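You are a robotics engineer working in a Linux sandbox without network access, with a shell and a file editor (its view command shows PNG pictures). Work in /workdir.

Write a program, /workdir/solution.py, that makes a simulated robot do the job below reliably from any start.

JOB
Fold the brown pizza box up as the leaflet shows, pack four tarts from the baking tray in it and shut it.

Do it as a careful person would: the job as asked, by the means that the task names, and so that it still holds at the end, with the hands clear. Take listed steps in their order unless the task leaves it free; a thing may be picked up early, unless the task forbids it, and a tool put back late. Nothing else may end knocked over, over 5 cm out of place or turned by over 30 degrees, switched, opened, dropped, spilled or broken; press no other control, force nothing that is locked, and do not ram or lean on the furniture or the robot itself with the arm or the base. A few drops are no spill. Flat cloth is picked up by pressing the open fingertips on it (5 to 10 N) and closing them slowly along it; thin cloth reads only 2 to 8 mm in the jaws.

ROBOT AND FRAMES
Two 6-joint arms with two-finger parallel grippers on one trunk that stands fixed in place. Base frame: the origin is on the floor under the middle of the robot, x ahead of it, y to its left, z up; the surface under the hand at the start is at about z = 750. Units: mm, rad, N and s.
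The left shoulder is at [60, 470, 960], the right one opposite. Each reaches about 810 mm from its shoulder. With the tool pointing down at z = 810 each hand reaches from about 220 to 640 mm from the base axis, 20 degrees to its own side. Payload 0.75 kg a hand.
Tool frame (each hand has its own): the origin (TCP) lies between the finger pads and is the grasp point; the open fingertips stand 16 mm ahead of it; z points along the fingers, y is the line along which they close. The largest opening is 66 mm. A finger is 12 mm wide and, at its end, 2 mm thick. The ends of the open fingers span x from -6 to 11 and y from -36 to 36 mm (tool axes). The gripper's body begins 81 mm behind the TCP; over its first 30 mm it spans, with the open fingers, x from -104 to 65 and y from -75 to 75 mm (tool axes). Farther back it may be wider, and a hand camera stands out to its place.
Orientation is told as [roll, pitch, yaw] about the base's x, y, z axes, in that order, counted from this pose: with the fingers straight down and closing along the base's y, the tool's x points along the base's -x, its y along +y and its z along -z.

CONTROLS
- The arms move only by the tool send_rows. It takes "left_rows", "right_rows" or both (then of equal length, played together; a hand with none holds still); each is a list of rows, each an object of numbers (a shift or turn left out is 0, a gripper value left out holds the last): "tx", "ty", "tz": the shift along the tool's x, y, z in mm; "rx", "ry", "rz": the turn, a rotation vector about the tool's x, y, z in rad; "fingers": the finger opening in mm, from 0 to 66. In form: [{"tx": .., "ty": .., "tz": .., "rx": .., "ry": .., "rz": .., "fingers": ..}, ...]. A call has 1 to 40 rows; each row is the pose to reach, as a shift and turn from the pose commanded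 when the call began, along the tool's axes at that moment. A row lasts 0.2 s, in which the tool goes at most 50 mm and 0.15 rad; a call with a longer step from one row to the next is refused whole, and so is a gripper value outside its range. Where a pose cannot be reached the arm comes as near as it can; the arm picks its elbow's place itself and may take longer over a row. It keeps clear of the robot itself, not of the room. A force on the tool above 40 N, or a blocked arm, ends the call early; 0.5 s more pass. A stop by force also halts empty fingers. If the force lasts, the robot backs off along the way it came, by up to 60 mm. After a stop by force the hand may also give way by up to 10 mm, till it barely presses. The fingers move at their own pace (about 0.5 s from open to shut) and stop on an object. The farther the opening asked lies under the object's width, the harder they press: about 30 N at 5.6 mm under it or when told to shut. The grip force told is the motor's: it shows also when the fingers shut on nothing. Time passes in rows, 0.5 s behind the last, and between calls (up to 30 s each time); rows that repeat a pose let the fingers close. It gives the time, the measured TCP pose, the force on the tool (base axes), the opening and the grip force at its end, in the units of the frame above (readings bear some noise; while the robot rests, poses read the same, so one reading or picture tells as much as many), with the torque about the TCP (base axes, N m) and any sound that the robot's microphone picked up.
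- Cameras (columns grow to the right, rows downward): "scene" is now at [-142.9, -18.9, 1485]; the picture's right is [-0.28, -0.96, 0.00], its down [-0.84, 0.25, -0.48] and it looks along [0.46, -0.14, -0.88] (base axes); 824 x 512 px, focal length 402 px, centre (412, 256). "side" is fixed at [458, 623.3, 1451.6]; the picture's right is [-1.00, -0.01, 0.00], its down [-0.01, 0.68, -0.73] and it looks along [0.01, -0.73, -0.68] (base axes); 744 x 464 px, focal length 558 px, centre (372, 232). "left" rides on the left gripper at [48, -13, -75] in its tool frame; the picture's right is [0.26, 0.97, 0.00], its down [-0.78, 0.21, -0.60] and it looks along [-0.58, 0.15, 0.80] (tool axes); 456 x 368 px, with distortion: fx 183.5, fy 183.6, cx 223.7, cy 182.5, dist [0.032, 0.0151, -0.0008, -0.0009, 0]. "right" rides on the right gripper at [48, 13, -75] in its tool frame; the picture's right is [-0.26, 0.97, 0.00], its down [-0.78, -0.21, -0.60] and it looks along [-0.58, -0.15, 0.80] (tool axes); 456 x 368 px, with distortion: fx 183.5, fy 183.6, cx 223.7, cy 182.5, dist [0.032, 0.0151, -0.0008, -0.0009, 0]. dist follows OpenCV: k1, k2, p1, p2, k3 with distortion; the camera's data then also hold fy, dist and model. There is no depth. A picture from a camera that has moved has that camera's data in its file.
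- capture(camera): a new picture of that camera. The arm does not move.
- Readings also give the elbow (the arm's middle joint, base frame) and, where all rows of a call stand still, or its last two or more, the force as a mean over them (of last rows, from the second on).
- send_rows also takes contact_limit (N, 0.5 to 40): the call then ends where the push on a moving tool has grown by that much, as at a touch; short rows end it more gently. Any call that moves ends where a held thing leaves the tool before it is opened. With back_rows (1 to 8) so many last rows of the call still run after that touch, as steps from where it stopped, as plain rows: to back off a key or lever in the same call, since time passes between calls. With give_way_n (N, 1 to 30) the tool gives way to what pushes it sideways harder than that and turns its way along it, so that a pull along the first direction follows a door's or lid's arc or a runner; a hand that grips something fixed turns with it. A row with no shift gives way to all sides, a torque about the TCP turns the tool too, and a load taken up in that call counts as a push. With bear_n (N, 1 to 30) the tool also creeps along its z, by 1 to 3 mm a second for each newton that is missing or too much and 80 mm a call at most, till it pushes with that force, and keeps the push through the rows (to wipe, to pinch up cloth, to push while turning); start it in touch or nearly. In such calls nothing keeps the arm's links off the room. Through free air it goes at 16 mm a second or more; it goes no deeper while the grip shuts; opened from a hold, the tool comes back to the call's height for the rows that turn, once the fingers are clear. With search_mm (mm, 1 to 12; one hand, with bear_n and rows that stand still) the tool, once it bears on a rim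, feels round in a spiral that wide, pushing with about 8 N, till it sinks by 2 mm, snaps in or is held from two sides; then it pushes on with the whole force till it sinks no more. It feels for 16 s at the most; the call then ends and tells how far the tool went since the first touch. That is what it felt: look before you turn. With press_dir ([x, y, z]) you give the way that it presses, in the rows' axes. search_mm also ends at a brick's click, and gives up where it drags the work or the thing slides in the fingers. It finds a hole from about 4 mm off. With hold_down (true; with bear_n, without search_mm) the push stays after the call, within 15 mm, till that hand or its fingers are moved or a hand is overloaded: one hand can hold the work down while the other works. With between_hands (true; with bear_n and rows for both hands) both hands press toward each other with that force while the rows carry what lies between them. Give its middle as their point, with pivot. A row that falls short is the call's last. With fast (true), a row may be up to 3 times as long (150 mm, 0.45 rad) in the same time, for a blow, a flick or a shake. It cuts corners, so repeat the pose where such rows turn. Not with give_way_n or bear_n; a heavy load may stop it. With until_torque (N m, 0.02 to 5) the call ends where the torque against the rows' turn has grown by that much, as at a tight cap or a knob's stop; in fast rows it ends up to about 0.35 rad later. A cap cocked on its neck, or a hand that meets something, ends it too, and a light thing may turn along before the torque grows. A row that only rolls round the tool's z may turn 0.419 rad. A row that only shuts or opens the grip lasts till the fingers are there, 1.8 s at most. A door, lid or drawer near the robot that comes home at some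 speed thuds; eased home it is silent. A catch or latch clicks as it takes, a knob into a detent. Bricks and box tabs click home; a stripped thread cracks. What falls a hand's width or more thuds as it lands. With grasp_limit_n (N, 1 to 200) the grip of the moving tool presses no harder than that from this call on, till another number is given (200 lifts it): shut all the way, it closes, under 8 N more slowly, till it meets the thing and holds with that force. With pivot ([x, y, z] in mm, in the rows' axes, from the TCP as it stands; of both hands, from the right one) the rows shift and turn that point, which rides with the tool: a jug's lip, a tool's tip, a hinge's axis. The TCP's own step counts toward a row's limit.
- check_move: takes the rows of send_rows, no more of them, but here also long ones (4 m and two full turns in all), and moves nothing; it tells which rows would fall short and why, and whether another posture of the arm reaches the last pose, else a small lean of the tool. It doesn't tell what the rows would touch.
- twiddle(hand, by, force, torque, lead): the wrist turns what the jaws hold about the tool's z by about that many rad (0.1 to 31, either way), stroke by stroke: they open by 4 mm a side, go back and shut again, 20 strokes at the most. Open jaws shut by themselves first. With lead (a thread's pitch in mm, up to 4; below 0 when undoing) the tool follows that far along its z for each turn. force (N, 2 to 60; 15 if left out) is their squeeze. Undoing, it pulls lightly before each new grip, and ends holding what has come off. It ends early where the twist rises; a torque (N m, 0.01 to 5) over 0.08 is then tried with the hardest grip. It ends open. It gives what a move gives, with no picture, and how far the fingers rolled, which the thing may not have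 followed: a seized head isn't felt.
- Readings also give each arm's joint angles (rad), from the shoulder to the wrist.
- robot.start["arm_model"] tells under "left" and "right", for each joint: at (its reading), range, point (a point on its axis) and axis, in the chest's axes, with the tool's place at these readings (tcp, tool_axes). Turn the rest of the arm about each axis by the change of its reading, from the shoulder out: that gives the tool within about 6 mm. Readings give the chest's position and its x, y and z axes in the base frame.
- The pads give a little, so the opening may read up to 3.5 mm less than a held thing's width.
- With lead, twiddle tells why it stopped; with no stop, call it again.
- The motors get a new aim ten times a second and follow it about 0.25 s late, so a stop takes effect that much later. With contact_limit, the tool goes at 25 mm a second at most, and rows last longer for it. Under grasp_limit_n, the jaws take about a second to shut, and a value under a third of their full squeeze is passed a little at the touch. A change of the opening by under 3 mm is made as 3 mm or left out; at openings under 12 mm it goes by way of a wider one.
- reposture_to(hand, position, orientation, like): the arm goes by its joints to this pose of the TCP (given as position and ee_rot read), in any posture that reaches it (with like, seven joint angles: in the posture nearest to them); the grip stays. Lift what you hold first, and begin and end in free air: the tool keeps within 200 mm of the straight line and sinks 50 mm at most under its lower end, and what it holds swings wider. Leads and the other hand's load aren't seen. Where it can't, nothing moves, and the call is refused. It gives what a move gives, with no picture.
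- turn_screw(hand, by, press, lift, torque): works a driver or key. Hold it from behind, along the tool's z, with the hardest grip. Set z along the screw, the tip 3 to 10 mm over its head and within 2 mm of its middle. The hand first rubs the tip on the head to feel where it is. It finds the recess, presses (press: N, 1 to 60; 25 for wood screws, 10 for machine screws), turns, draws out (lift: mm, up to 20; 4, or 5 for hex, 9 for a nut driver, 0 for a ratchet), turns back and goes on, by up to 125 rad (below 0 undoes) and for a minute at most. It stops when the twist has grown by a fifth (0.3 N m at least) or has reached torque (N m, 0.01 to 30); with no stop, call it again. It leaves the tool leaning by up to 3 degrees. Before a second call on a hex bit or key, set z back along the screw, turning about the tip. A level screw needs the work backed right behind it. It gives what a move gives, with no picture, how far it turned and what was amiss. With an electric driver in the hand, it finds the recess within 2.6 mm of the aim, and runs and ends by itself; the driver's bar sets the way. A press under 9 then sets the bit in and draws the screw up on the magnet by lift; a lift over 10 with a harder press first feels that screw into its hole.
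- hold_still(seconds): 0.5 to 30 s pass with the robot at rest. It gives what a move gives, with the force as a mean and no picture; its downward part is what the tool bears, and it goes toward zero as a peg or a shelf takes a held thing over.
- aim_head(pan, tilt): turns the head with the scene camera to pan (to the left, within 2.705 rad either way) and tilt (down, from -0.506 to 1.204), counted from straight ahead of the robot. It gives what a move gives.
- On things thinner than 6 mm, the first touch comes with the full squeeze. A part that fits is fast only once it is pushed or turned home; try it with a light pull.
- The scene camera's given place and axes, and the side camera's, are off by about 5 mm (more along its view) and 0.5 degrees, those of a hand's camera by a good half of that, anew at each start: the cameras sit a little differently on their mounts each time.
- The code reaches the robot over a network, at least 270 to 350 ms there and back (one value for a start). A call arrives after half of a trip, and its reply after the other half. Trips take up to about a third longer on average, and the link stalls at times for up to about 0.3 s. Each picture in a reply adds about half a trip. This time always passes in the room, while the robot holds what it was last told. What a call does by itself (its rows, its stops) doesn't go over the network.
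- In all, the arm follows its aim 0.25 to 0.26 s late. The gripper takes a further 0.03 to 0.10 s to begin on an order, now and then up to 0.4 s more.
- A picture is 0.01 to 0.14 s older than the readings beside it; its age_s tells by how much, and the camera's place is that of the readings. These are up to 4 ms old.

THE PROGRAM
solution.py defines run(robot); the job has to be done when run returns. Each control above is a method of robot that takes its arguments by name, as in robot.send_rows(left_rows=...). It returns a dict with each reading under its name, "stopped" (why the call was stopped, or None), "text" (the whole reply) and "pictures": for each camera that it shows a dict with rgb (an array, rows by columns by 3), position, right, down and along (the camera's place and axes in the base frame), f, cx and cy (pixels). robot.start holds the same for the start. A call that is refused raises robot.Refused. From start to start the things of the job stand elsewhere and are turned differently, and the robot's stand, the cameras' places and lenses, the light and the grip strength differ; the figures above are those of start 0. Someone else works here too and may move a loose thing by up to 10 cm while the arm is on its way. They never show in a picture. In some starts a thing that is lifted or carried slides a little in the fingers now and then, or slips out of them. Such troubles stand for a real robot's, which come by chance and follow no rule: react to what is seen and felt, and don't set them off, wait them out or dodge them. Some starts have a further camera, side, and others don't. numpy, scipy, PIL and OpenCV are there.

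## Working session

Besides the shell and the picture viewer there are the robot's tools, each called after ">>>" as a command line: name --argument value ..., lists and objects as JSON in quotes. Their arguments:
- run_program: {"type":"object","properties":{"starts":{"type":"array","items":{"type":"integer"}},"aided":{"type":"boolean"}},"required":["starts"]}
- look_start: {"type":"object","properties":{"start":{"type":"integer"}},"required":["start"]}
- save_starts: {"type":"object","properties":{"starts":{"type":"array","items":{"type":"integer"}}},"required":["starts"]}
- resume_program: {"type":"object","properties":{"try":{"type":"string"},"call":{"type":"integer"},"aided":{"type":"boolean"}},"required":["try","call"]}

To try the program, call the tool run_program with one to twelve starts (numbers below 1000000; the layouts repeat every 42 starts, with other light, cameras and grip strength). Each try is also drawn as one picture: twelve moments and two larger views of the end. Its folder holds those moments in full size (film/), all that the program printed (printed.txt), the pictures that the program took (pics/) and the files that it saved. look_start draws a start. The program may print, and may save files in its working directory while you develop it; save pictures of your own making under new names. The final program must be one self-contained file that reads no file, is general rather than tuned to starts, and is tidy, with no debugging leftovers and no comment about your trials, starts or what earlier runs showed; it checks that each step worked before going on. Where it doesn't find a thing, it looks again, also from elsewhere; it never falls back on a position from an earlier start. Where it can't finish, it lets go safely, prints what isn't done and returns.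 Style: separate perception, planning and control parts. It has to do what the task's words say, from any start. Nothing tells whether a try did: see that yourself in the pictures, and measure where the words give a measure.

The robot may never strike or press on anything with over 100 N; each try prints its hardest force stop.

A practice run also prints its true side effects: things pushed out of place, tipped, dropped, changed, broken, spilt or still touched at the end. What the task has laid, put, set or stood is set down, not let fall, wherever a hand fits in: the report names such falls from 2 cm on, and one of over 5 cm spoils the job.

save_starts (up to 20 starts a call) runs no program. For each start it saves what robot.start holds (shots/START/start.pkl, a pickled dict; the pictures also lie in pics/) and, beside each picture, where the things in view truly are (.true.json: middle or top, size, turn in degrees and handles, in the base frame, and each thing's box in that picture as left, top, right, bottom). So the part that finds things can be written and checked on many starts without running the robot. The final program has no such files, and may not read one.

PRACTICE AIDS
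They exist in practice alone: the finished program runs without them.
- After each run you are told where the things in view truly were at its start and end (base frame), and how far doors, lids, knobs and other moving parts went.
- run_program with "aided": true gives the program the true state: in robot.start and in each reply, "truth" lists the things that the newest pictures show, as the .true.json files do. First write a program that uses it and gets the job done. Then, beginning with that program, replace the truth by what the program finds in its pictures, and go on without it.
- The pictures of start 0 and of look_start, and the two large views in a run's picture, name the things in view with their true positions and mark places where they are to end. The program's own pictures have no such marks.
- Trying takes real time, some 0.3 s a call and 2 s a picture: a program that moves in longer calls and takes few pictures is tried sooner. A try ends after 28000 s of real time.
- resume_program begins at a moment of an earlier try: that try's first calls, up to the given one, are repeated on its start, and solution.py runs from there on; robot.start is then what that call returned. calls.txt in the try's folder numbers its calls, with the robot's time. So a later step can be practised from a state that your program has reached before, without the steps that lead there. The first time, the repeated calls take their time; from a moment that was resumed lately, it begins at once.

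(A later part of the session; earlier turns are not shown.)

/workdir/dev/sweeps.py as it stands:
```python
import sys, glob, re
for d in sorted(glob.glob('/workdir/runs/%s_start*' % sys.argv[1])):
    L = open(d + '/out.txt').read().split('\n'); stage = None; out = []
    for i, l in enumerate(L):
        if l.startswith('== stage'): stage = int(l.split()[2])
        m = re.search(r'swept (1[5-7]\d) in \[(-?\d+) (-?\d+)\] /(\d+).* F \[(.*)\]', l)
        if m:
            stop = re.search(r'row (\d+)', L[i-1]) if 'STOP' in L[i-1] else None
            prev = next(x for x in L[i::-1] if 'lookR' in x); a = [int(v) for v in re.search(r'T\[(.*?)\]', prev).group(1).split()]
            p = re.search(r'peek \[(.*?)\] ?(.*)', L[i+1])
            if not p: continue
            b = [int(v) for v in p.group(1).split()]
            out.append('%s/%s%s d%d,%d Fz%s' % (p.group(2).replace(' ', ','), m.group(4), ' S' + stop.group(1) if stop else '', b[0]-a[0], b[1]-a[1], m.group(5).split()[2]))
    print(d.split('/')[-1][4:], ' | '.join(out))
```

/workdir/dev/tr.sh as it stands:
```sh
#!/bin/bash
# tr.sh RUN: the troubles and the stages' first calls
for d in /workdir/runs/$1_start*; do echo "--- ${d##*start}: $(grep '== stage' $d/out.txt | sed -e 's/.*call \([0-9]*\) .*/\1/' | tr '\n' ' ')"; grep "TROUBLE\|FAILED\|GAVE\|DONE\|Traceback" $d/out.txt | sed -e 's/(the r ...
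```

>>> run_program --starts '[17,8,2,4,1,15,3,14]' --aided true

```text
start 17: the program ran to its end; ended at 1713 s after 742 calls; force stops 1, the hardest at 40 N; side effects: none; picture: runs/075_start17/film.png
truly, at the start (base frame, mm): brown pizza box middle [392.0, -259.0, 751.0], turned -171.0 degrees; tart middle [473.0, 104.0, 764.0], turned 180.0 degrees; brown pizza box inside top [392.0, -261.0, 753.0], turned -171.0 degrees; tart middle [473.0, 20.0, 764.0], turned -80.0 degrees; tart middle [389.0, 105.0, 764.0], turned -130.0 degrees; tart middle [389.0, 21.0, 764.0], turned -30.0 degrees; baking tray middle [431.0, 62.0, 754.0], turned 180.0 degrees; brown pizza box inner wall middle [365.0, -91.0, 751.0], turned to 0.0 degrees (shut 90.0, open 0.0); brown pizza box wall top middle [369.0, -118.0, 751.0], turned to -0.0 degrees (shut 90.0, open 0.0); brown pizza box back wall middle [411.0, -373.0, 751.0], turned to -0.0 degrees (shut 90.0, open 0.0); brown pizza box left side middle [501.0, -241.0, 751.0], turned to 0.0 degrees (shut 90.0, open 0.0); brown pizza box front wall middle [374.0, -145.0, 751.0], turned to -0.0 degrees (shut 90.0, open 0.0); brown pizza box right side middle [283.0, -277.0, 751.0], turned to 0.0 degrees (shut 90.0, open 0.0); brown pizza box left back ear middle [520.0, -355.0, 751.0], turned to 0.0 degrees (shut 90.0, open 0.0); brown pizza box right back ear middle [302.0, -390.0, 751.0], turned to 0.0 degrees (shut 90.0, open 0.0); brown pizza box left front ear middle [482.0, -125.0, 751.0], turned to -0.0 degrees (shut 90.0, open 0.0)
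truly, at the end (base frame, mm): brown pizza box middle [370.0, -150.0, 751.0], turned 177.0 degrees; tart middle [337.0, -175.0, 763.0], turned -43.0 degrees; brown pizza box inside top [370.0, -152.0, 753.0], turned 177.0 degrees; tart middle [399.0, -181.0, 763.0], turned -12.0 degrees; tart middle [398.0, -119.0, 763.0], turned -150.0 degrees; tart middle [336.0, -117.0, 763.0], turned 145.0 degrees; brown pizza box lid flap middle [362.0, -318.0, 959.0], turned to 56.8 degrees (shut 90.0, open 0.0); brown pizza box lid middle [363.0, -306.0, 861.0], turned to 40.6 degrees (shut 90.0, open 0.0); brown pizza box left lid wing middle [446.0, -293.0, 869.0], turned to 88.3 degrees (shut 90.0, open 0.0); brown pizza box right lid wing middle [278.0, -286.0, 869.0], turned to 76.9 degrees (shut 90.0, open 0.0); red towel middle [416.0, 340.0, 771.0], its own corners [[446.0, 391.0, 751.0], [460.0, 277.0, 751.0], [414.0, 302.0, 787.0], [389.0, 446.0, 751.0]], 27% lying open; brown pizza box left back ear middle [426.0, -244.0, 776.0], turned to 83.5 degrees (shut 90.0, open 0.0); brown pizza box right back ear middle [306.0, -238.0, 776.0], turned to 85.8 degrees (shut 90.0, open 0.0); brown pizza box back wall middle [365.0, -262.0, 765.0], turned to 33.1 degrees (shut 90.0, open 0.0); brown pizza box left side middle [457.0, -154.0, 776.0], turned to 88.8 degrees (shut 90.0, open 0.0); brown pizza box right side middle [283.0, -146.0, 776.0], turned to 89.4 degrees (shut 90.0, open 0.0)
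truly, parts that move: brown pizza box inner wall turns from 90 (shut) to 0 (open) degrees: 0 at the start, 0 to 155 on the way, 95.6 at the end; brown pizza box wall top turns from 90 (shut) to 0 (open) degrees: -0 at the start, -0.3 to 95.1 on the way, 83.5 at the end; brown pizza box back wall turns from 90 (shut) to 0 (open) degrees: -0 at the start, -0.8 to 91.3 on the way, 33.1 at the end; brown pizza box left side turns from 90 (shut) to 0 (open) degrees: 0 at the start, 0 to 140 on the way, 88.8 at the end; brown pizza box front wall turns from 90 (shut) to 0 (open) degrees: -0 at the start, -0.2 to 90.8 on the way, 89.4 at the end; brown pizza box right side turns from 90 (shut) to 0 (open) degrees: 0 at the start, 0 to 142.2 on the way, 89.4 at the end; brown pizza box left back ear turns from 90 (shut) to 0 (open) degrees: 0 at the start, -8.3 to 142.1 on the way, 83.5 at the end; brown pizza box right back ear turns from 90 (shut) to 0 (open) degrees: 0 at the start, -17.1 to 147 on the way, 85.8 at the end

start 8: the program ran to its end; ended at 1644 s after 727 calls; force stops 0; side effects: none; picture: runs/075_start8/film.png
truly, at the start (base frame, mm): brown pizza box middle [371.0, -208.0, 751.0], turned 170.0 degrees; tart middle [466.0, 173.0, 764.0], turned -102.0 degrees; brown pizza box inside top [371.0, -210.0, 753.0], turned 170.0 degrees; tart middle [419.0, 282.0, 764.0], turned -152.0 degrees; tart middle [497.0, 251.0, 764.0], turned 158.0 degrees; tart middle [388.0, 204.0, 764.0], turned -52.0 degrees; brown pizza box front wall middle [392.0, -94.0, 751.0], turned to -0.0 degrees (shut 90.0, open 0.0); brown pizza box right front ear middle [283.0, -73.0, 751.0], turned to -0.0 degrees (shut 90.0, open 0.0); brown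 pizza box right side middle [262.0, -188.0, 751.0], turned to 0.0 degrees (shut 90.0, open 0.0); brown pizza box wall top middle [397.0, -67.0, 751.0], turned to -0.0 degrees (shut 90.0, open 0.0); brown pizza box inner wall middle [401.0, -41.0, 751.0], turned to 0.0 degrees (shut 90.0, open 0.0); brown pizza box left front ear middle [501.0, -112.0, 751.0], turned to -0.0 degrees (shut 90.0, open 0.0); brown pizza box left side middle [480.0, -228.0, 751.0], turned to 0.0 degrees (shut 90.0, open 0.0); brown pizza box back wall middle [350.0, -322.0, 751.0], turned to -0.0 degrees (shut 90.0, open 0.0); brown pizza box right back ear middle [242.0, -302.0, 751.0], turned to 0.0 degrees (shut 90.0, open 0.0); baking tray middle [442.0, 228.0, 754.0], turned 158.0 degrees
truly, at the end (base frame, mm): brown pizza box middle [382.0, -147.0, 751.0], turned 180.0 degrees; tart middle [355.0, -170.0, 763.0], turned -79.0 degrees; brown pizza box inside top [382.0, -149.0, 753.0], turned 180.0 degrees; tart middle [410.0, -172.0, 763.0], turned -33.0 degrees; tart middle [415.0, -107.0, 763.0], turned 169.0 degrees; tart middle [356.0, -106.0, 763.0], turned 121.0 degrees; brown pizza box lid flap middle [381.0, -314.0, 961.0], turned to 55.3 degrees (shut 90.0, open 0.0); brown pizza box lid middle [381.0, -302.0, 863.0], turned to 37.6 degrees (shut 90.0, open 0.0); brown pizza box left lid wing middle [464.0, -285.0, 871.0], turned to 88.1 degrees (shut 90.0, open 0.0); brown pizza box right lid wing middle [299.0, -284.0, 871.0], turned to 88.2 degrees (shut 90.0, open 0.0); red towel middle [366.0, 490.0, 771.0], its own corners [[396.0, 541.0, 751.0], [410.0, 427.0, 751.0], [364.0, 452.0, 787.0], [339.0, 596.0, 751.0]], 27% lying open; brown pizza box left back ear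 middle [441.0, -239.0, 776.0], turned to 84.3 degrees (shut 90.0, open 0.0); brown pizza box back wall middle [381.0, -258.0, 766.0], turned to 36.2 degrees (shut 90.0, open 0.0); brown pizza box right back ear middle [321.0, -238.0, 776.0], turned to 84.7 degrees (shut 90.0, open 0.0); brown pizza box left side middle [469.0, -148.0, 776.0], turned to 89.0 degrees (shut 90.0, open 0.0); brown pizza box right side middle [295.0, -147.0, 776.0], turned to 89.3 degrees (shut 90.0, open 0.0)
truly, parts that move: brown pizza box front wall turns from 90 (shut) to 0 (open) degrees: -0 at the start, -0.2 to 91.3 on the way, 89.4 at the end; brown pizza box right front ear turns from 90 (shut) to 0 (open) degrees: -0 at the start, -12.3 to 145 on the way, 89.6 at the end; brown pizza box right side turns from 90 (shut) to 0 (open) degrees: 0 at the start, 0 to 140.4 on the way, 89.3 at the end; brown pizza box wall top turns from 90 (shut) to 0 (open) degrees: -0 at the start, -0 to 95.1 on the way, 87 at the end; brown pizza box inner wall turns from 90 (shut) to 0 (open) degrees: 0 at the start, -0.1 to 155 on the way, 92.1 at the end; brown pizza box left front ear turns from 90 (shut) to 0 (open) degrees: -0 at the start, -3.6 to 147.6 on the way, 90.7 at the end; brown pizza box left side turns from 90 (shut) to 0 (open) degrees: 0 at the start, 0 to 136.2 on the way, 89 at the end; brown pizza box back wall turns from 90 (shut) to 0 (open) degrees: -0 at the start, -2.3 to 90.8 on the way, 36.2 at the end
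FAILED shutting the box

start 2: the program ran to its end; ended at 1775 s after 786 calls; force stops 0; side effects: none; picture: runs/075_start2/film.png
truly, at the start (base frame, mm): brown pizza box middle [375.0, -146.0, 751.0], turned 164.0 degrees; tart middle [459.0, 284.0, 764.0], turned 160.0 degrees; brown pizza box inside top [374.0, -148.0, 753.0], turned 164.0 degrees; tart middle [390.0, 187.0, 764.0], turned 10.0 degrees; tart middle [376.0, 270.0, 764.0], turned 110.0 degrees; tart middle [473.0, 201.0, 764.0], turned 60.0 degrees; brown pizza box right side middle [268.0, -115.0, 751.0], turned to 0.0 degrees (shut 90.0, open 0.0); brown pizza box front wall middle [407.0, -35.0, 751.0], turned to -0.0 degrees (shut 90.0, open 0.0); brown pizza box right front ear middle [301.0, -2.0, 751.0], turned to -0.0 degrees (shut 90.0, open 0.0); brown pizza box wall top middle [415.0, -9.0, 751.0], turned to -0.0 degrees (shut 90.0, open 0.0); brown pizza box inner wall middle [422.0, 17.0, 751.0], turned to 0.0 degrees (shut 90.0, open 0.0); brown pizza box back wall middle [342.0, -257.0, 751.0], turned to -0.0 degrees (shut 90.0, open 0.0); brown pizza box left side middle [481.0, -177.0, 751.0], turned to 0.0 degrees (shut 90.0, open 0.0); brown pizza box right back ear middle [236.0, -226.0, 751.0], turned to 0.0 degrees (shut 90.0, open 0.0); brown pizza box left front ear middle [514.0, -64.0, 751.0], turned to -0.0 degrees (shut 90.0, open 0.0); baking tray middle [424.0, 236.0, 754.0], turned 10.0 degrees
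truly, at the end (base frame, mm): brown pizza box middle [363.0, -171.0, 751.0], turned 180.0 degrees; tart middle [335.0, -196.0, 763.0], turned -16.0 degrees; brown pizza box inside top [363.0, -172.0, 753.0], turned 180.0 degrees; tart middle [388.0, -197.0, 763.0], turned 120.0 degrees; tart middle [400.0, -131.0, 763.0], turned 75.0 degrees; tart middle [337.0, -129.0, 763.0], turned 116.0 degrees; brown pizza box lid flap middle [362.0, -260.0, 970.0], turned to 53.9 degrees (shut 90.0, open 0.0); brown pizza box lid middle [362.0, -285.0, 874.0], turned to 45.8 degrees (shut 90.0, open 0.0); brown pizza box left lid wing middle [445.0, -267.0, 876.0], turned to 88.0 degrees (shut 90.0, open 0.0); brown pizza box right lid wing middle [280.0, -265.0, 876.0], turned to 87.9 degrees (shut 90.0, open 0.0); red towel middle [366.0, 490.0, 771.0], its own corners [[396.0, 541.0, 751.0], [410.0, 427.0, 751.0], [364.0, 452.0, 787.0], [339.0, 596.0, 751.0]], 27% lying open; brown pizza box back wall middle [362.0, -278.0, 770.0], turned to 49.7 degrees (shut 90.0, open 0.0); brown pizza box left back ear middle [422.0, -261.0, 776.0], turned to 86.0 degrees (shut 90.0, open 0.0); brown pizza box right back ear middle [302.0, -260.0, 776.0], turned to 86.0 degrees (shut 90.0, open 0.0); brown pizza box left side middle [450.0, -171.0, 776.0], turned to 88.9 degrees (shut 90.0, open 0.0); brown pizza box right side middle [276.0, -170.0, 776.0], turned to 88.8 degrees (shut 90.0, open 0.0)
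truly, parts that move: brown pizza box right side turns from 90 (shut) to 0 (open) degrees: 0 at the start, 0 to 146 on the way, 88.8 at the end; brown pizza box front wall turns from 90 (shut) to 0 (open) degrees: -0 at the start, -0.2 to 90.6 on the way, 89.4 at the end; brown pizza box right front ear turns from 90 (shut) to 0 (open) degrees: -0 at the start, -27.2 to 142.5 on the way, 89.6 at the end; brown pizza box wall top turns from 90 (shut) to 0 (open) degrees: -0 at the start, -0 to 95.1 on the way, 84.2 at the end; brown pizza box inner wall turns from 90 (shut) to 0 (open) degrees: 0 at the start, -0.1 to 154.8 on the way, 94.9 at the end; brown pizza box back wall turns from 90 (shut) to 0 (open) degrees: -0 at the start, -2.3 to 91.3 on the way, 49.7 at the end; brown pizza box left side turns from 90 (shut) to 0 (open) degrees: 0 at the start, 0 to 140.2 on the way, 88.9 at the end; brown pizza box right back ear turns from 90 (shut) to 0 (open) degrees: 0 at the start, -27.2 to 142.8 on the way, 86 at the end
FAILED shutting the box

start 4: the program ran to its end; ended at 2016 s after 909 calls; force stops 1, the hardest at 44 N; side effects: tart box lid is still touched; picture: runs/075_start4/film.png
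truly, at the start (base frame, mm): brown pizza box middle [426.0, -236.0, 751.0], turned 158.0 degrees; tart middle [412.0, 24.0, 764.0], turned -124.0 degrees; brown pizza box inside top [426.0, -237.0, 753.0], turned 158.0 degrees; tart middle [410.0, 143.0, 764.0], turned -174.0 degrees; tart middle [471.0, 85.0, 764.0], turned 136.0 degrees; tart middle [352.0, 83.0, 764.0], turned -74.0 degrees; brown pizza box right side middle [323.0, -195.0, 751.0], turned to 0.0 degrees (shut 90.0, open 0.0); baking tray middle [411.0, 84.0, 754.0], turned 136.0 degrees; brown pizza box right front ear middle [367.0, -86.0, 751.0], turned to -0.0 degrees (shut 90.0, open 0.0); brown pizza box right back ear middle [281.0, -302.0, 751.0], turned to 0.0 degrees (shut 90.0, open 0.0); brown pizza box front wall middle [469.0, -128.0, 751.0], turned to -0.0 degrees (shut 90.0, open 0.0); brown pizza box back wall middle [384.0, -343.0, 751.0], turned to -0.0 degrees (shut 90.0, open 0.0); brown pizza box wall top middle [479.0, -103.0, 751.0], turned to -0.0 degrees (shut 90.0, open 0.0); brown pizza box left side middle [529.0, -276.0, 751.0], turned to 0.0 degrees (shut 90.0, open 0.0); brown pizza box inner wall middle [489.0, -78.0, 751.0], turned to 0.0 degrees (shut 90.0, open 0.0); brown pizza box left front ear middle [572.0, -167.0, 751.0], turned to -0.0 degrees (shut 90.0, open 0.0)
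truly, at the end (base frame, mm): brown pizza box middle [383.0, -177.0, 751.0], turned 179.0 degrees; tart middle [353.0, -199.0, 763.0], turned -148.0 degrees; brown pizza box inside top [382.0, -178.0, 753.0], turned 179.0 degrees; tart middle [411.0, -204.0, 763.0], turned -4.0 degrees; tart middle [421.0, -137.0, 763.0], turned 106.0 degrees; tart middle [359.0, -136.0, 763.0], turned 155.0 degrees; brown pizza box back wall middle [381.0, -271.0, 775.0], turned to 83.0 degrees (shut 90.0, open 0.0); brown pizza box right back ear middle [321.0, -264.0, 776.0], turned to 89.0 degrees (shut 90.0, open 0.0); brown pizza box lid middle [382.0, -214.0, 861.0], turned to 51.3 degrees (shut 90.0, open 0.0); brown pizza box left back ear middle [441.0, -266.0, 776.0], turned to 89.0 degrees (shut 90.0, open 0.0); brown pizza box wall top middle [384.0, -88.0, 800.0], turned to 79.6 degrees (shut 90.0, open 0.0); brown pizza box front wall middle [384.0, -85.0, 776.0], turned to 89.5 degrees (shut 90.0, open 0.0); brown pizza box right lid wing middle [299.0, -196.0, 850.0], turned to 87.5 degrees (shut 90.0, open 0.0); brown pizza box right front ear middle [326.0, -87.0, 776.0], turned to 89.8 degrees (shut 90.0, open 0.0); brown pizza box inner wall middle [384.0, -92.0, 777.0], turned to 99.4 degrees (shut 90.0, open 0.0); brown pizza box lid flap middle [383.0, -134.0, 929.0], turned to 29.4 degrees (shut 90.0, open 0.0)
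truly, parts that move: brown pizza box right side turns from 90 (shut) to 0 (open) degrees: 0 at the start, 0 to 145.9 on the way, 88.6 at the end; brown pizza box right front ear turns from 90 (shut) to 0 (open) degrees: -0 at the start, -27.3 to 147.9 on the way, 89.8 at the end; brown pizza box right back ear turns from 90 (shut) to 0 (open) degrees: 0 at the start, -27.3 to 139.1 on the way, 89 at the end; brown pizza box front wall turns from 90 (shut) to 0 (open) degrees: -0 at the start, -0.3 to 90.6 on the way, 89.5 at the end; brown pizza box back wall turns from 90 (shut) to 0 (open) degrees: -0 at the start, -2.1 to 90.8 on the way, 83 at the end; brown pizza box wall top turns from 90 (shut) to 0 (open) degrees: -0 at the start, -0.5 to 94.7 on the way, 79.6 at the end; brown pizza box left side turns from 90 (shut) to 0 (open) degrees: 0 at the start, 0 to 138.2 on the way, 89 at the end; brown pizza box inner wall turns from 90 (shut) to 0 (open) degrees: 0 at the start, 0 to 149.8 on the way, 99.4 at the end

start 1: the program ran to its end; ended at 1551 s after 670 calls; force stops 0; side effects: none; picture: runs/075_start1/film.png
truly, at the start (base frame, mm): brown pizza box middle [333.0, -138.0, 751.0], turned 173.0 degrees; tart middle [493.0, 263.0, 764.0], turned 144.0 degrees; brown pizza box inside top [333.0, -140.0, 753.0], turned 173.0 degrees; tart middle [401.0, 188.0, 764.0], turned -6.0 degrees; tart middle [409.0, 271.0, 764.0], turned 94.0 degrees; tart middle [484.0, 179.0, 764.0], turned 44.0 degrees; brown pizza box front wall middle [348.0, -23.0, 751.0], turned to -0.0 degrees (shut 90.0, open 0.0); brown pizza box wall top middle [351.0, 4.0, 751.0], turned to -0.0 degrees (shut 90.0, open 0.0); brown pizza box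 inner wall middle [354.0, 31.0, 751.0], turned to 0.0 degrees (shut 90.0, open 0.0); brown pizza box left front ear middle [457.0, -35.0, 751.0], turned to -0.0 degrees (shut 90.0, open 0.0); brown pizza box right front ear middle [238.0, -8.0, 751.0], turned to -0.0 degrees (shut 90.0, open 0.0); brown pizza box left side middle [443.0, -152.0, 751.0], turned to 0.0 degrees (shut 90.0, open 0.0); brown pizza box right side middle [223.0, -124.0, 751.0], turned to 0.0 degrees (shut 90.0, open 0.0); baking tray middle [447.0, 225.0, 754.0], turned -6.0 degrees; brown pizza box back wall middle [318.0, -253.0, 751.0], turned to -0.0 degrees (shut 90.0, open 0.0); brown pizza box left back ear middle [428.0, -266.0, 751.0], turned to 0.0 degrees (shut 90.0, open 0.0)
truly, at the end (base frame, mm): brown pizza box middle [366.0, -140.0, 751.0], turned 175.0 degrees; tart middle [337.0, -160.0, 763.0], turned -37.0 degrees; brown pizza box inside top [366.0, -142.0, 753.0], turned 175.0 degrees; tart middle [392.0, -166.0, 763.0], turned 98.0 degrees; tart middle [403.0, -104.0, 763.0], turned 52.0 degrees; tart middle [343.0, -97.0, 763.0], turned 97.0 degrees; brown pizza box lid flap middle [358.0, -239.0, 972.0], turned to 54.9 degrees (shut 90.0, open 0.0); brown pizza box lid middle [356.0, -259.0, 875.0], turned to 42.3 degrees (shut 90.0, open 0.0); brown pizza box right lid wing middle [276.0, -233.0, 877.0], turned to 87.8 degrees (shut 90.0, open 0.0); brown pizza box left lid wing middle [440.0, -247.0, 877.0], turned to 88.6 degrees (shut 90.0, open 0.0); red towel middle [316.0, 540.0, 771.0], its own corners [[346.0, 591.0, 751.0], [360.0, 477.0, 751.0], [314.0, 502.0, 787.0], [289.0, 646.0, 751.0]], 27% lying open; brown pizza box back wall middle [357.0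, -247.0, 770.0], turned to 49.9 degrees (shut 90.0, open 0.0); brown pizza box right back ear middle [299.0, -225.0, 776.0], turned to 86.3 degrees (shut 90.0, open 0.0); brown pizza box left back ear middle [419.0, -235.0, 776.0], turned to 86.1 degrees (shut 90.0, open 0.0); brown pizza box right side middle [280.0, -133.0, 776.0], turned to 89.3 degrees (shut 90.0, open 0.0); brown pizza box left side middle [453.0, -147.0, 776.0], turned to 89.0 degrees (shut 90.0, open 0.0)
truly, parts that move: brown pizza box front wall turns from 90 (shut) to 0 (open) degrees: -0 at the start, -0.2 to 90.6 on the way, 89.4 at the end; brown pizza box wall top turns from 90 (shut) to 0 (open) degrees: -0 at the start, -0 to 95.1 on the way, 85.7 at the end; brown pizza box inner wall turns from 90 (shut) to 0 (open) degrees: 0 at the start, -0.3 to 155.4 on the way, 93.4 at the end; brown pizza box left front ear turns from 90 (shut) to 0 (open) degrees: -0 at the start, -6.6 to 148.9 on the way, 89.6 at the end; brown pizza box right front ear turns from 90 (shut) to 0 (open) degrees: -0 at the start, -17.7 to 146.4 on the way, 89.6 at the end; brown pizza box left side turns from 90 (shut) to 0 (open) degrees: 0 at the start, 0 to 139 on the way, 89 at the end; brown pizza box right side turns from 90 (shut) to 0 (open) degrees: 0 at the start, 0 to 142.4 on the way, 89.3 at the end; brown pizza box back wall turns from 90 (shut) to 0 (open) degrees: -0 at the start, -2.5 to 91.3 on the way, 49.9 at the end
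FAILED shutting the box

start 15: the program ran to its end; ended at 784 s after 326 calls; force stops 4, the hardest at 40 N; side effects: none; picture: runs/075_start15/film.png
truly, at the start (base frame, mm): brown pizza box middle [439.0, -242.0, 751.0], turned 161.0 degrees; tart middle [420.0, 64.0, 764.0], turned -43.0 degrees; brown pizza box inside top [438.0, -244.0, 753.0], turned 161.0 degrees; tart middle [477.0, 125.0, 764.0], turned 57.0 degrees; tart middle [538.0, 68.0, 764.0], turned 107.0 degrees; tart middle [481.0, 7.0, 764.0], turned 7.0 degrees; brown pizza box right side middle [334.0, -205.0, 751.0], turned to 0.0 degrees (shut 90.0, open 0.0); brown pizza box front wall middle [477.0, -133.0, 751.0], turned to -0.0 degrees (shut 90.0, open 0.0); brown pizza box right front ear middle [374.0, -95.0, 751.0], turned to -0.0 degrees (shut 90.0, open 0.0); brown pizza box wall top middle [486.0, -107.0, 751.0], turned to -0.0 degrees (shut 90.0, open 0.0); brown pizza box back wall middle [400.0, -351.0, 751.0], turned to -0.0 degrees (shut 90.0, open 0.0); brown pizza box left side middle [543.0, -279.0, 751.0], turned to 0.0 degrees (shut 90.0, open 0.0); brown pizza box right back ear middle [296.0, -314.0, 751.0], turned to 0.0 degrees (shut 90.0, open 0.0); brown pizza box inner wall middle [495.0, -82.0, 751.0], turned to 0.0 degrees (shut 90.0, open 0.0); brown pizza box left front ear middle [582.0, -168.0, 751.0], turned to -0.0 degrees (shut 90.0, open 0.0); baking tray middle [479.0, 66.0, 754.0], turned -43.0 degrees
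truly, at the end (base frame, mm): brown pizza box middle [410.0, -300.0, 752.0], turned 175.0 degrees; tart middle [422.0, 64.0, 764.0], turned -41.0 degrees; brown pizza box inside top [409.0, -302.0, 753.0], turned 175.0 degrees; tart middle [477.0, 127.0, 764.0], turned 59.0 degrees; tart middle [540.0, 71.0, 764.0], turned 108.0 degrees; tart middle [484.0, 9.0, 764.0], turned 8.0 degrees; brown pizza box right front ear middle [358.0, -206.0, 778.0], turned to 85.8 degrees (shut 90.0, open 0.0); brown pizza box front wall middle [419.0, -185.0, 752.0], turned to 0.4 degrees (shut 90.0, open 0.0); brown pizza box right side middle [322.0, -293.0, 776.0], turned to 85.7 degrees (shut 90.0, open 0.0); brown pizza box wall top middle [421.0, -158.0, 752.0], turned to 0.1 degrees (shut 90.0, open 0.0); brown pizza box inner wall middle [423.0, -131.0, 752.0], turned to 0.1 degrees (shut 90.0, open 0.0); brown pizza box left front ear middle [509.0, -191.0, 775.0], turned to -1.0 degrees (shut 90.0, open 0.0); brown pizza box left side middle [499.0, -308.0, 775.0], turned to 82.1 degrees (shut 90.0, open 0.0); brown pizza box right back ear middle [341.0, -388.0, 777.0], turned to 79.9 degrees (shut 90.0, open 0.0); brown pizza box left back ear middle [465.0, -397.0, 779.0], turned to 82.3 degrees (shut 90.0, open 0.0); red towel middle [366.0, 390.0, 771.0], its own corners [[396.0, 441.0, 751.0], [410.0, 327.0, 751.0], [364.0, 352.0, 787.0], [339.0, 496.0, 751.0]], 27% lying open
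truly, parts that move: brown pizza box right side turns from 90 (shut) to 0 (open) degrees: 0 at the start, 0 to 143.2 on the way, 85.7 at the end; brown pizza box front wall turns from 90 (shut) to 0 (open) degrees: -0 at the start, -0 to 0.9 on the way, 0.4 at the end; brown pizza box right front ear turns from 90 (shut) to 0 (open) degrees: -0 at the start, -19.9 to 146.1 on the way, 85.8 at the end; brown pizza box wall top turns from 90 (shut) to 0 (open) degrees: -0 at the start, -0 to 0.3 on the way, 0.1 at the end; brown pizza box back wall turns from 90 (shut) to 0 (open) degrees: -0 at the start, -0.4 to 0.4 on the way, -0.3 at the end; brown pizza box left side turns from 90 (shut) to 0 (open) degrees: 0 at the start, 0 to 138.8 on the way, 82.1 at the end; brown pizza box right back ear turns from 90 (shut) to 0 (open) degrees: 0 at the start, -19.9 to 138.9 on the way, 79.9 at the end; brown pizza box inner wall turns from 90 (shut) to 0 (open) degrees: 0 at the start, 0 to 0.2 on the way, 0.1 at the end
CRASH can't multiply sequence by non-int of type 'numpy.bool'

start 3: the program ran to its end; ended at 475 s after 209 calls; force stops 0; side effects: none; picture: runs/075_start3/film.png
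truly, at the start (base frame, mm): brown pizza box middle [511.0, -267.0, 751.0], turned 166.0 degrees; tart middle [624.0, 110.0, 764.0], turned -25.0 degrees; brown pizza box inside top [510.0, -269.0, 753.0], turned 166.0 degrees; tart middle [555.0, 158.0, 764.0], turned -125.0 degrees; tart middle [506.0, 90.0, 764.0], turned -75.0 degrees; tart middle [575.0, 41.0, 764.0], turned 25.0 degrees; baking tray middle [565.0, 100.0, 754.0], turned -125.0 degrees; brown pizza box right front ear middle [433.0, -126.0, 751.0], turned to -0.0 degrees (shut 90.0, open 0.0); brown pizza box right side middle [404.0, -240.0, 751.0], turned to 0.0 degrees (shut 90.0, open 0.0); brown pizza box right back ear middle [375.0, -352.0, 751.0], turned to 0.0 degrees (shut 90.0, open 0.0); brown pizza box inner wall middle [553.0, -103.0, 751.0], turned to 0.0 degrees (shut 90.0, open 0.0); brown pizza box wall top middle [546.0, -129.0, 751.0], turned to -0.0 degrees (shut 90.0, open 0.0); brown pizza box front wall middle [540.0, -155.0, 751.0], turned to -0.0 degrees (shut 90.0, open 0.0); red towel middle [416.0, 440.0, 771.0], its own corners [[446.0, 491.0, 751.0], [460.0, 377.0, 751.0], [414.0, 402.0, 787.0], [389.0, 546.0, 751.0]], 27% lying open; brown pizza box back wall middle [482.0, -380.0, 751.0], turned to -0.0 degrees (shut 90.0, open 0.0)
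truly, at the end (base frame, mm): brown pizza box middle [425.0, -289.0, 751.0], turned 177.0 degrees; tart middle [624.0, 110.0, 764.0], turned -25.0 degrees; brown pizza box inside top [425.0, -291.0, 753.0], turned 177.0 degrees; tart middle [555.0, 158.0, 764.0], turned -125.0 degrees; tart middle [506.0, 90.0, 764.0], turned -75.0 degrees; tart middle [575.0, 41.0, 764.0], turned 25.0 degrees; brown pizza box right front ear middle [370.0, -197.0, 778.0], turned to 87.2 degrees (shut 90.0, open 0.0); brown pizza box front wall middle [430.0, -173.0, 752.0], turned to 0.4 degrees (shut 90.0, open 0.0); brown pizza box right side middle [337.0, -285.0, 776.0], turned to 85.6 degrees (shut 90.0, open 0.0); brown pizza box wall top middle [432.0, -146.0, 752.0], turned to -0.0 degrees (shut 90.0, open 0.0); brown pizza box inner wall middle [433.0, -119.0, 752.0], turned to -0.0 degrees (shut 90.0, open 0.0); brown pizza box left front ear middle [520.0, -176.0, 775.0], turned to -0.1 degrees (shut 90.0, open 0.0); brown pizza box left side middle [514.0, -293.0, 776.0], turned to 83.2 degrees (shut 90.0, open 0.0); brown pizza box right back ear middle [359.0, -378.0, 777.0], turned to 81.8 degrees (shut 90.0, open 0.0); brown pizza box left back ear middle [483.0, -383.0, 778.0], turned to 84.7 degrees (shut 90.0, open 0.0); brown pizza box back wall middle [419.0, -405.0, 751.0], turned to 0.0 degrees (shut 90.0, open 0.0)
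truly, parts that move: brown pizza box right front ear turns from 90 (shut) to 0 (open) degrees: -0 at the start, -27.9 to 148.5 on the way, 87.2 at the end; brown pizza box right side turns from 90 (shut) to 0 (open) degrees: 0 at the start, 0 to 146.2 on the way, 85.6 at the end; brown pizza box right back ear turns from 90 (shut) to 0 (open) degrees: 0 at the start, -27.9 to 141 on the way, 81.8 at the end; brown pizza box inner wall turns from 90 (shut) to 0 (open) degrees: 0 at the start, 0 to 0 on the way, -0 at the end; brown pizza box wall top turns from 90 (shut) to 0 (open) degrees: -0 at the start, -0 to -0 on the way, -0 at the end; brown pizza box front wall turns from 90 (shut) to 0 (open) degrees: -0 at the start, -0 to 0.6 on the way, 0.4 at the end; brown pizza box back wall turns from 90 (shut) to 0 (open) degrees: -0 at the start, -0.4 to 0.3 on the way, 0 at the end; brown pizza box right lid wing turns from 90 (shut) to 0 (open) degrees: 0 at the start, 0 to 0.1 on the way, 0.1 at the end
CRASH can't multiply sequence by non-int of type 'numpy.bool'

start 14: the program ran to its end; ended at 1706 s after 735 calls; force stops 2, the hardest at 42 N; side effects: none; picture: runs/075_start14/film.png
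truly, at the start (base frame, mm): brown pizza box middle [409.0, -345.0, 751.0], turned -152.0 degrees; tart middle [371.0, -13.0, 764.0], turned 38.0 degrees; brown pizza box inside top [410.0, -347.0, 753.0], turned -152.0 degrees; tart middle [438.0, 39.0, 764.0], turned 88.0 degrees; tart middle [320.0, 54.0, 764.0], turned 138.0 degrees; tart middle [386.0, 105.0, 764.0], turned -172.0 degrees; baking tray middle [379.0, 46.0, 754.0], turned 38.0 degrees; brown pizza box inner wall middle [330.0, -195.0, 751.0], turned to 0.0 degrees (shut 90.0, open 0.0); brown pizza box front wall middle [355.0, -243.0, 751.0], turned to -0.0 degrees (shut 90.0, open 0.0); brown pizza box wall top middle [343.0, -219.0, 751.0], turned to -0.0 degrees (shut 90.0, open 0.0); brown pizza box left front ear middle [452.0, -190.0, 751.0], turned to -0.0 degrees (shut 90.0, open 0.0); brown pizza box right front ear middle [257.0, -293.0, 751.0], turned to -0.0 degrees (shut 90.0, open 0.0); brown pizza box right side middle [311.0, -397.0, 751.0], turned to 0.0 degrees (shut 90.0, open 0.0); red towel middle [366.0, 340.0, 771.0], its own corners [[396.0, 391.0, 751.0], [410.0, 277.0, 751.0], [364.0, 302.0, 787.0], [339.0, 446.0, 751.0]], 27% lying open; brown pizza box left side middle [507.0, -294.0, 751.0], turned to 0.0 degrees (shut 90.0, open 0.0); brown pizza box back wall middle [463.0, -448.0, 751.0], turned to -0.0 degrees (shut 90.0, open 0.0)
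truly, at the end (base frame, mm): brown pizza box middle [366.0, -211.0, 751.0], turned 180.0 degrees; tart middle [335.0, -237.0, 763.0], turned 27.0 degrees; brown pizza box inside top [366.0, -213.0, 753.0], turned 180.0 degrees; tart middle [398.0, -241.0, 763.0], turned -150.0 degrees; tart middle [396.0, -176.0, 763.0], turned 68.0 degrees; tart middle [334.0, -175.0, 763.0], turned 158.0 degrees; red towel middle [366.0, 340.0, 771.0], its own corners [[396.0, 391.0, 751.0], [410.0, 277.0, 751.0], [364.0, 302.0, 787.0], [339.0, 446.0, 751.0]], 27% lying open; brown pizza box lid flap middle [366.0, -320.0, 972.0], turned to 55.4 degrees (shut 90.0, open 0.0); brown pizza box lid middle [366.0, -336.0, 874.0], turned to 41.1 degrees (shut 90.0, open 0.0); brown pizza box right lid wing middle [283.0, -316.0, 877.0], turned to 88.1 degrees (shut 90.0, open 0.0); brown pizza box left lid wing middle [448.0, -317.0, 877.0], turned to 87.9 degrees (shut 90.0, open 0.0); brown pizza box right back ear middle [306.0, -301.0, 776.0], turned to 85.6 degrees (shut 90.0, open 0.0); brown pizza box back wall middle [366.0, -319.0, 770.0], turned to 48.4 degrees (shut 90.0, open 0.0); brown pizza box left back ear middle [426.0, -302.0, 776.0], turned to 85.7 degrees (shut 90.0, open 0.0); baking tray middle [379.0, 47.0, 754.0], turned 38.0 degrees
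truly, parts that move: brown pizza box inner wall turns from 90 (shut) to 0 (open) degrees: 0 at the start, -0.6 to 155.1 on the way, 100.1 at the end; brown pizza box front wall turns from 90 (shut) to 0 (open) degrees: -0 at the start, -0.2 to 90.6 on the way, 89.5 at the end; brown pizza box wall top turns from 90 (shut) to 0 (open) degrees: -0 at the start, -0.1 to 93 on the way, 78.9 at the end; brown pizza box left front ear turns from 90 (shut) to 0 (open) degrees: -0 at the start, -11.3 to 145.6 on the way, 89.6 at the end; brown pizza box right front ear turns from 90 (shut) to 0 (open) degrees: -0 at the start, -13.2 to 144.1 on the way, 89.9 at the end; brown pizza box right side turns from 90 (shut) to 0 (open) degrees: 0 at the start, 0 to 142.5 on the way, 88.5 at the end; brown pizza box left side turns from 90 (shut) to 0 (open) degrees: 0 at the start, 0 to 141.5 on the way, 88.7 at the end; brown pizza box back wall turns from 90 (shut) to 0 (open) degrees: -0 at the start, -0.2 to 91.3 on the way, 48.4 at the end
```

```bash
cd /workdir && dev/tr.sh 075; python3 dev/sweeps.py 075; wc -l src/*.py
```

```text
--- 1: 0 14 170 202 340 406 419 489 609 
626 TROUBLE the box is not where it was expected look < look < shut_lid < shut < shut_box
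637 TROUBLE the box is not where it was expected look < look < hover < overview < start_afresh
645 TROUBLE the box is not where it was expected look < look < hover < overview < start_afresh
653 TROUBLE the box is not where it was expected look < look < hover < overview < start_afresh
661 TROUBLE the box is not where it was expected look < look < hover < overview < start_afresh
669 TROUBLE the box is not where it was expected look < look < hover < overview < start_afresh
FAILED shutting the box
--- 14: 0 14 209 243 412 489 513 582 676 
85 TROUBLE the right arm was row 2  at 40 N   grip < pinch < crease < fold_sides
693 TROUBLE the box is not where it was expected look < look < shut_lid < shut < shut_box
712 TROUBLE the box is not where it was expected look < look < hover < overview < carry < bring < shut < shut_box
720 TROUBLE the box is not where it was expected look < look < hover < overview < start_afresh
== DONE call 733 t1705
--- 15: 0 14 282 
143 TROUBLE the right arm was row 12  at 40 N  pinch < crease < fold_sides
167 TROUBLE the right arm was row 12  at 40 N  pinch < crease < fold_sides
185 TROUBLE the right arm was row 12  at 40 N  pinch < crease < fold_sides
202 TROUBLE the right arm was row 12  at 40 N  pinch < crease < fold_sides
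Traceback (most recent call last):
--- 17: 0 14 167 199 330 412 436 530 670 
34 TROUBLE the right arm was row 3  at 40 N   prise < crease < fold_sides
627 TROUBLE a tart is not where it was seen pick < pack < pack_tarts
687 TROUBLE the box is not where it was expected look < look < shut_lid < shut < shut_box
700 TROUBLE the box is not where it was expected look < look < hover < overview < start_afresh
715 TROUBLE the box is not where it was expected look < look < hover < carry < bring < shut < shut_box
725 TROUBLE the box is not where it was expected look < look < hover < overview < start_afresh
733 TROUBLE the box is not where it was expected look < look < hover < overview < start_afresh
741 TROUBLE the box is not where it was expected look < look < hover < overview < start_afresh
GAVE UP
--- 2: 0 12 175 213 332 421 434 503 623 
640 TROUBLE the box is not where it was expected look < look < shut_lid < shut < shut_box
731 TROUBLE the box is not where it was expected look < look < shut_lid < shut < shut_box
742 TROUBLE the box is not where it was expected look < look < hover < overview < start_afresh
768 TROUBLE the box is not where it was expected look < look < hover < overview < shut_lid < shut < shut_box
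777 TROUBLE the box is not where it was expected look < look < hover < overview < start_afresh
785 TROUBLE the box is not where it was expected look < look < hover < overview < start_afresh
FAILED shutting the box
--- 3: 0 14 167 
Traceback (most recent call last):
--- 4: 0 14 211 245 372 521 545 616 736 
29 TROUBLE the right arm was short of its goal travel < move < hover < overview < crease < fold_sides
55 TROUBLE the right arm was short of its goal travel < move < hover < overview < crease < fold_sides
753 TROUBLE the box is not where it was expected look < look < shut_lid < shut < shut_box
764 TROUBLE the box is not where it was expected look < look < hover < overview < start_afresh
790 TROUBLE the box is not where it was expected look < look < hover < overview < shut_lid < shut < shut_box
828 TROUBLE the right arm was row 9  at 44 N   shut_lid < shut < shut_box
865 TROUBLE the box is not where it was expected look < look < shut_lid < shut < shut_box
906 TROUBLE the box is not where it was expected look < look < shut_lid < shut < shut_box
GAVE UP
--- 8: 0 14 198 230 352 428 441 511 656 
568 TROUBLE the fingers missed a tart pick < pack < pack_tarts
673 TROUBLE the box is not where it was expected look < look < shut_lid < shut < shut_box
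691 TROUBLE the box is not where it was expected look < look < hover < carry < bring < shut < shut_box
701 TROUBLE the box is not where it was expected look < look < hover < overview < start_afresh
709 TROUBLE the box is not where it was expected look < look < hover < overview < start_afresh
717 TROUBLE the box is not where it was expected look < look < hover < overview < start_afresh
725 TROUBLE the box is not where it was expected look < look < hover < overview < start_afresh
FAILED shutting the box
start1 ns=131/19 d0,0 Fz23 | nbe=-14,nfe=-14,ns=142/48 d-1,0 Fz21 | fs=123/19 d-6,0 Fz8 | fs=139/42 d-2,-1 Fz10 | inner=155/31 d0,1 Fz16
start14 ns=122/21 d3,1 Fz23 | ns=139/42 S31 d7,1 Fz16 | fs=132/25 d-1,0 Fz11 | fbe=-8,ffe=-8,fs=140/50 d-3,-1 Fz14 | inner=141/19 d0,0 Fz17 | inner=155/42 d-1,-1 Fz13
start15 ns=117/17 d9,-4 Fz21 | nbe=-7,nfe=-8,ns=138/40 d-2,0 Fz21 | nbe=-16,nfe=-16,ns=142/52 d-2,0 Fz23 | fs=118,nbe=-8,nfe=-8/18 d-10,-2 Fz5 | fs=139,nbe=-8,nfe=-8/41 d-1,-1 Fz10
start17 ns=132/23 d1,0 Fz23 | nbe=-14,nfe=-14,ns=141/49 d0,1 Fz23 | fs=130/22 d-4,-1 Fz11 | fbe=-7,fs=140/47 d-3,-2 Fz12 | inner=118/18 S24 d-1,-11 Fz11 | inner=155/42 d0,1 Fz15
start2 ns=132/20 d-2,0 Fz18 | nbe=-12,nfe=-12,ns=143/49 d-2,1 Fz21 | fs=121,nbe=-10,nfe=-10/19 d-6,-2 Fz8 | fs=119,nbe=-10,nfe=-10/41 S31 d-20,-2 Fz10 | fbe=-7,fs=140,nbe=-10,nfe=-10/45 d-1,-1 Fz14 | inner=155/31 d0,1 Fz16
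start3 ns=120/18 d0,-1 Fz19 | nbe=-17,nfe=-17,ns=143/42 d-2,0 Fz27 | fs=135,nbe=-12,nfe=-12/28 d-2,0 Fz11 | fs=139,nbe=-12,nfe=-12/51 d-3,-1 Fz15
start4 ns=134/20 d-3,0 Fz21 | nbe=-18,nfe=-18,ns=144/49 d0,0 Fz26 | fs=113,nbe=-12,nfe=-12/21 d-19,-3 Fz11 | fs=138,nbe=-12,nfe=-12/39 d0,-1 Fz13 | inner=150/29 d0,0 Fz19
start8 ns=115/19 d9,-7 Fz24 | nbe=-10,nfe=-10,ns=140/39 d-3,1 Fz22 | fs=136/33 d-4,-1 Fz11 | fs=136/52 d-4,-1 Fz13 | inner=141/19 d1,3 Fz14 | inner=155,top=10/42 d0,-1 Fz10
  138 src/a_geom.py
   89 src/b_box.py
  385 src/c_see.py
  398 src/d_plan.py
  260 src/e_arm.py
  792 src/f_job.py
 2062 total
```

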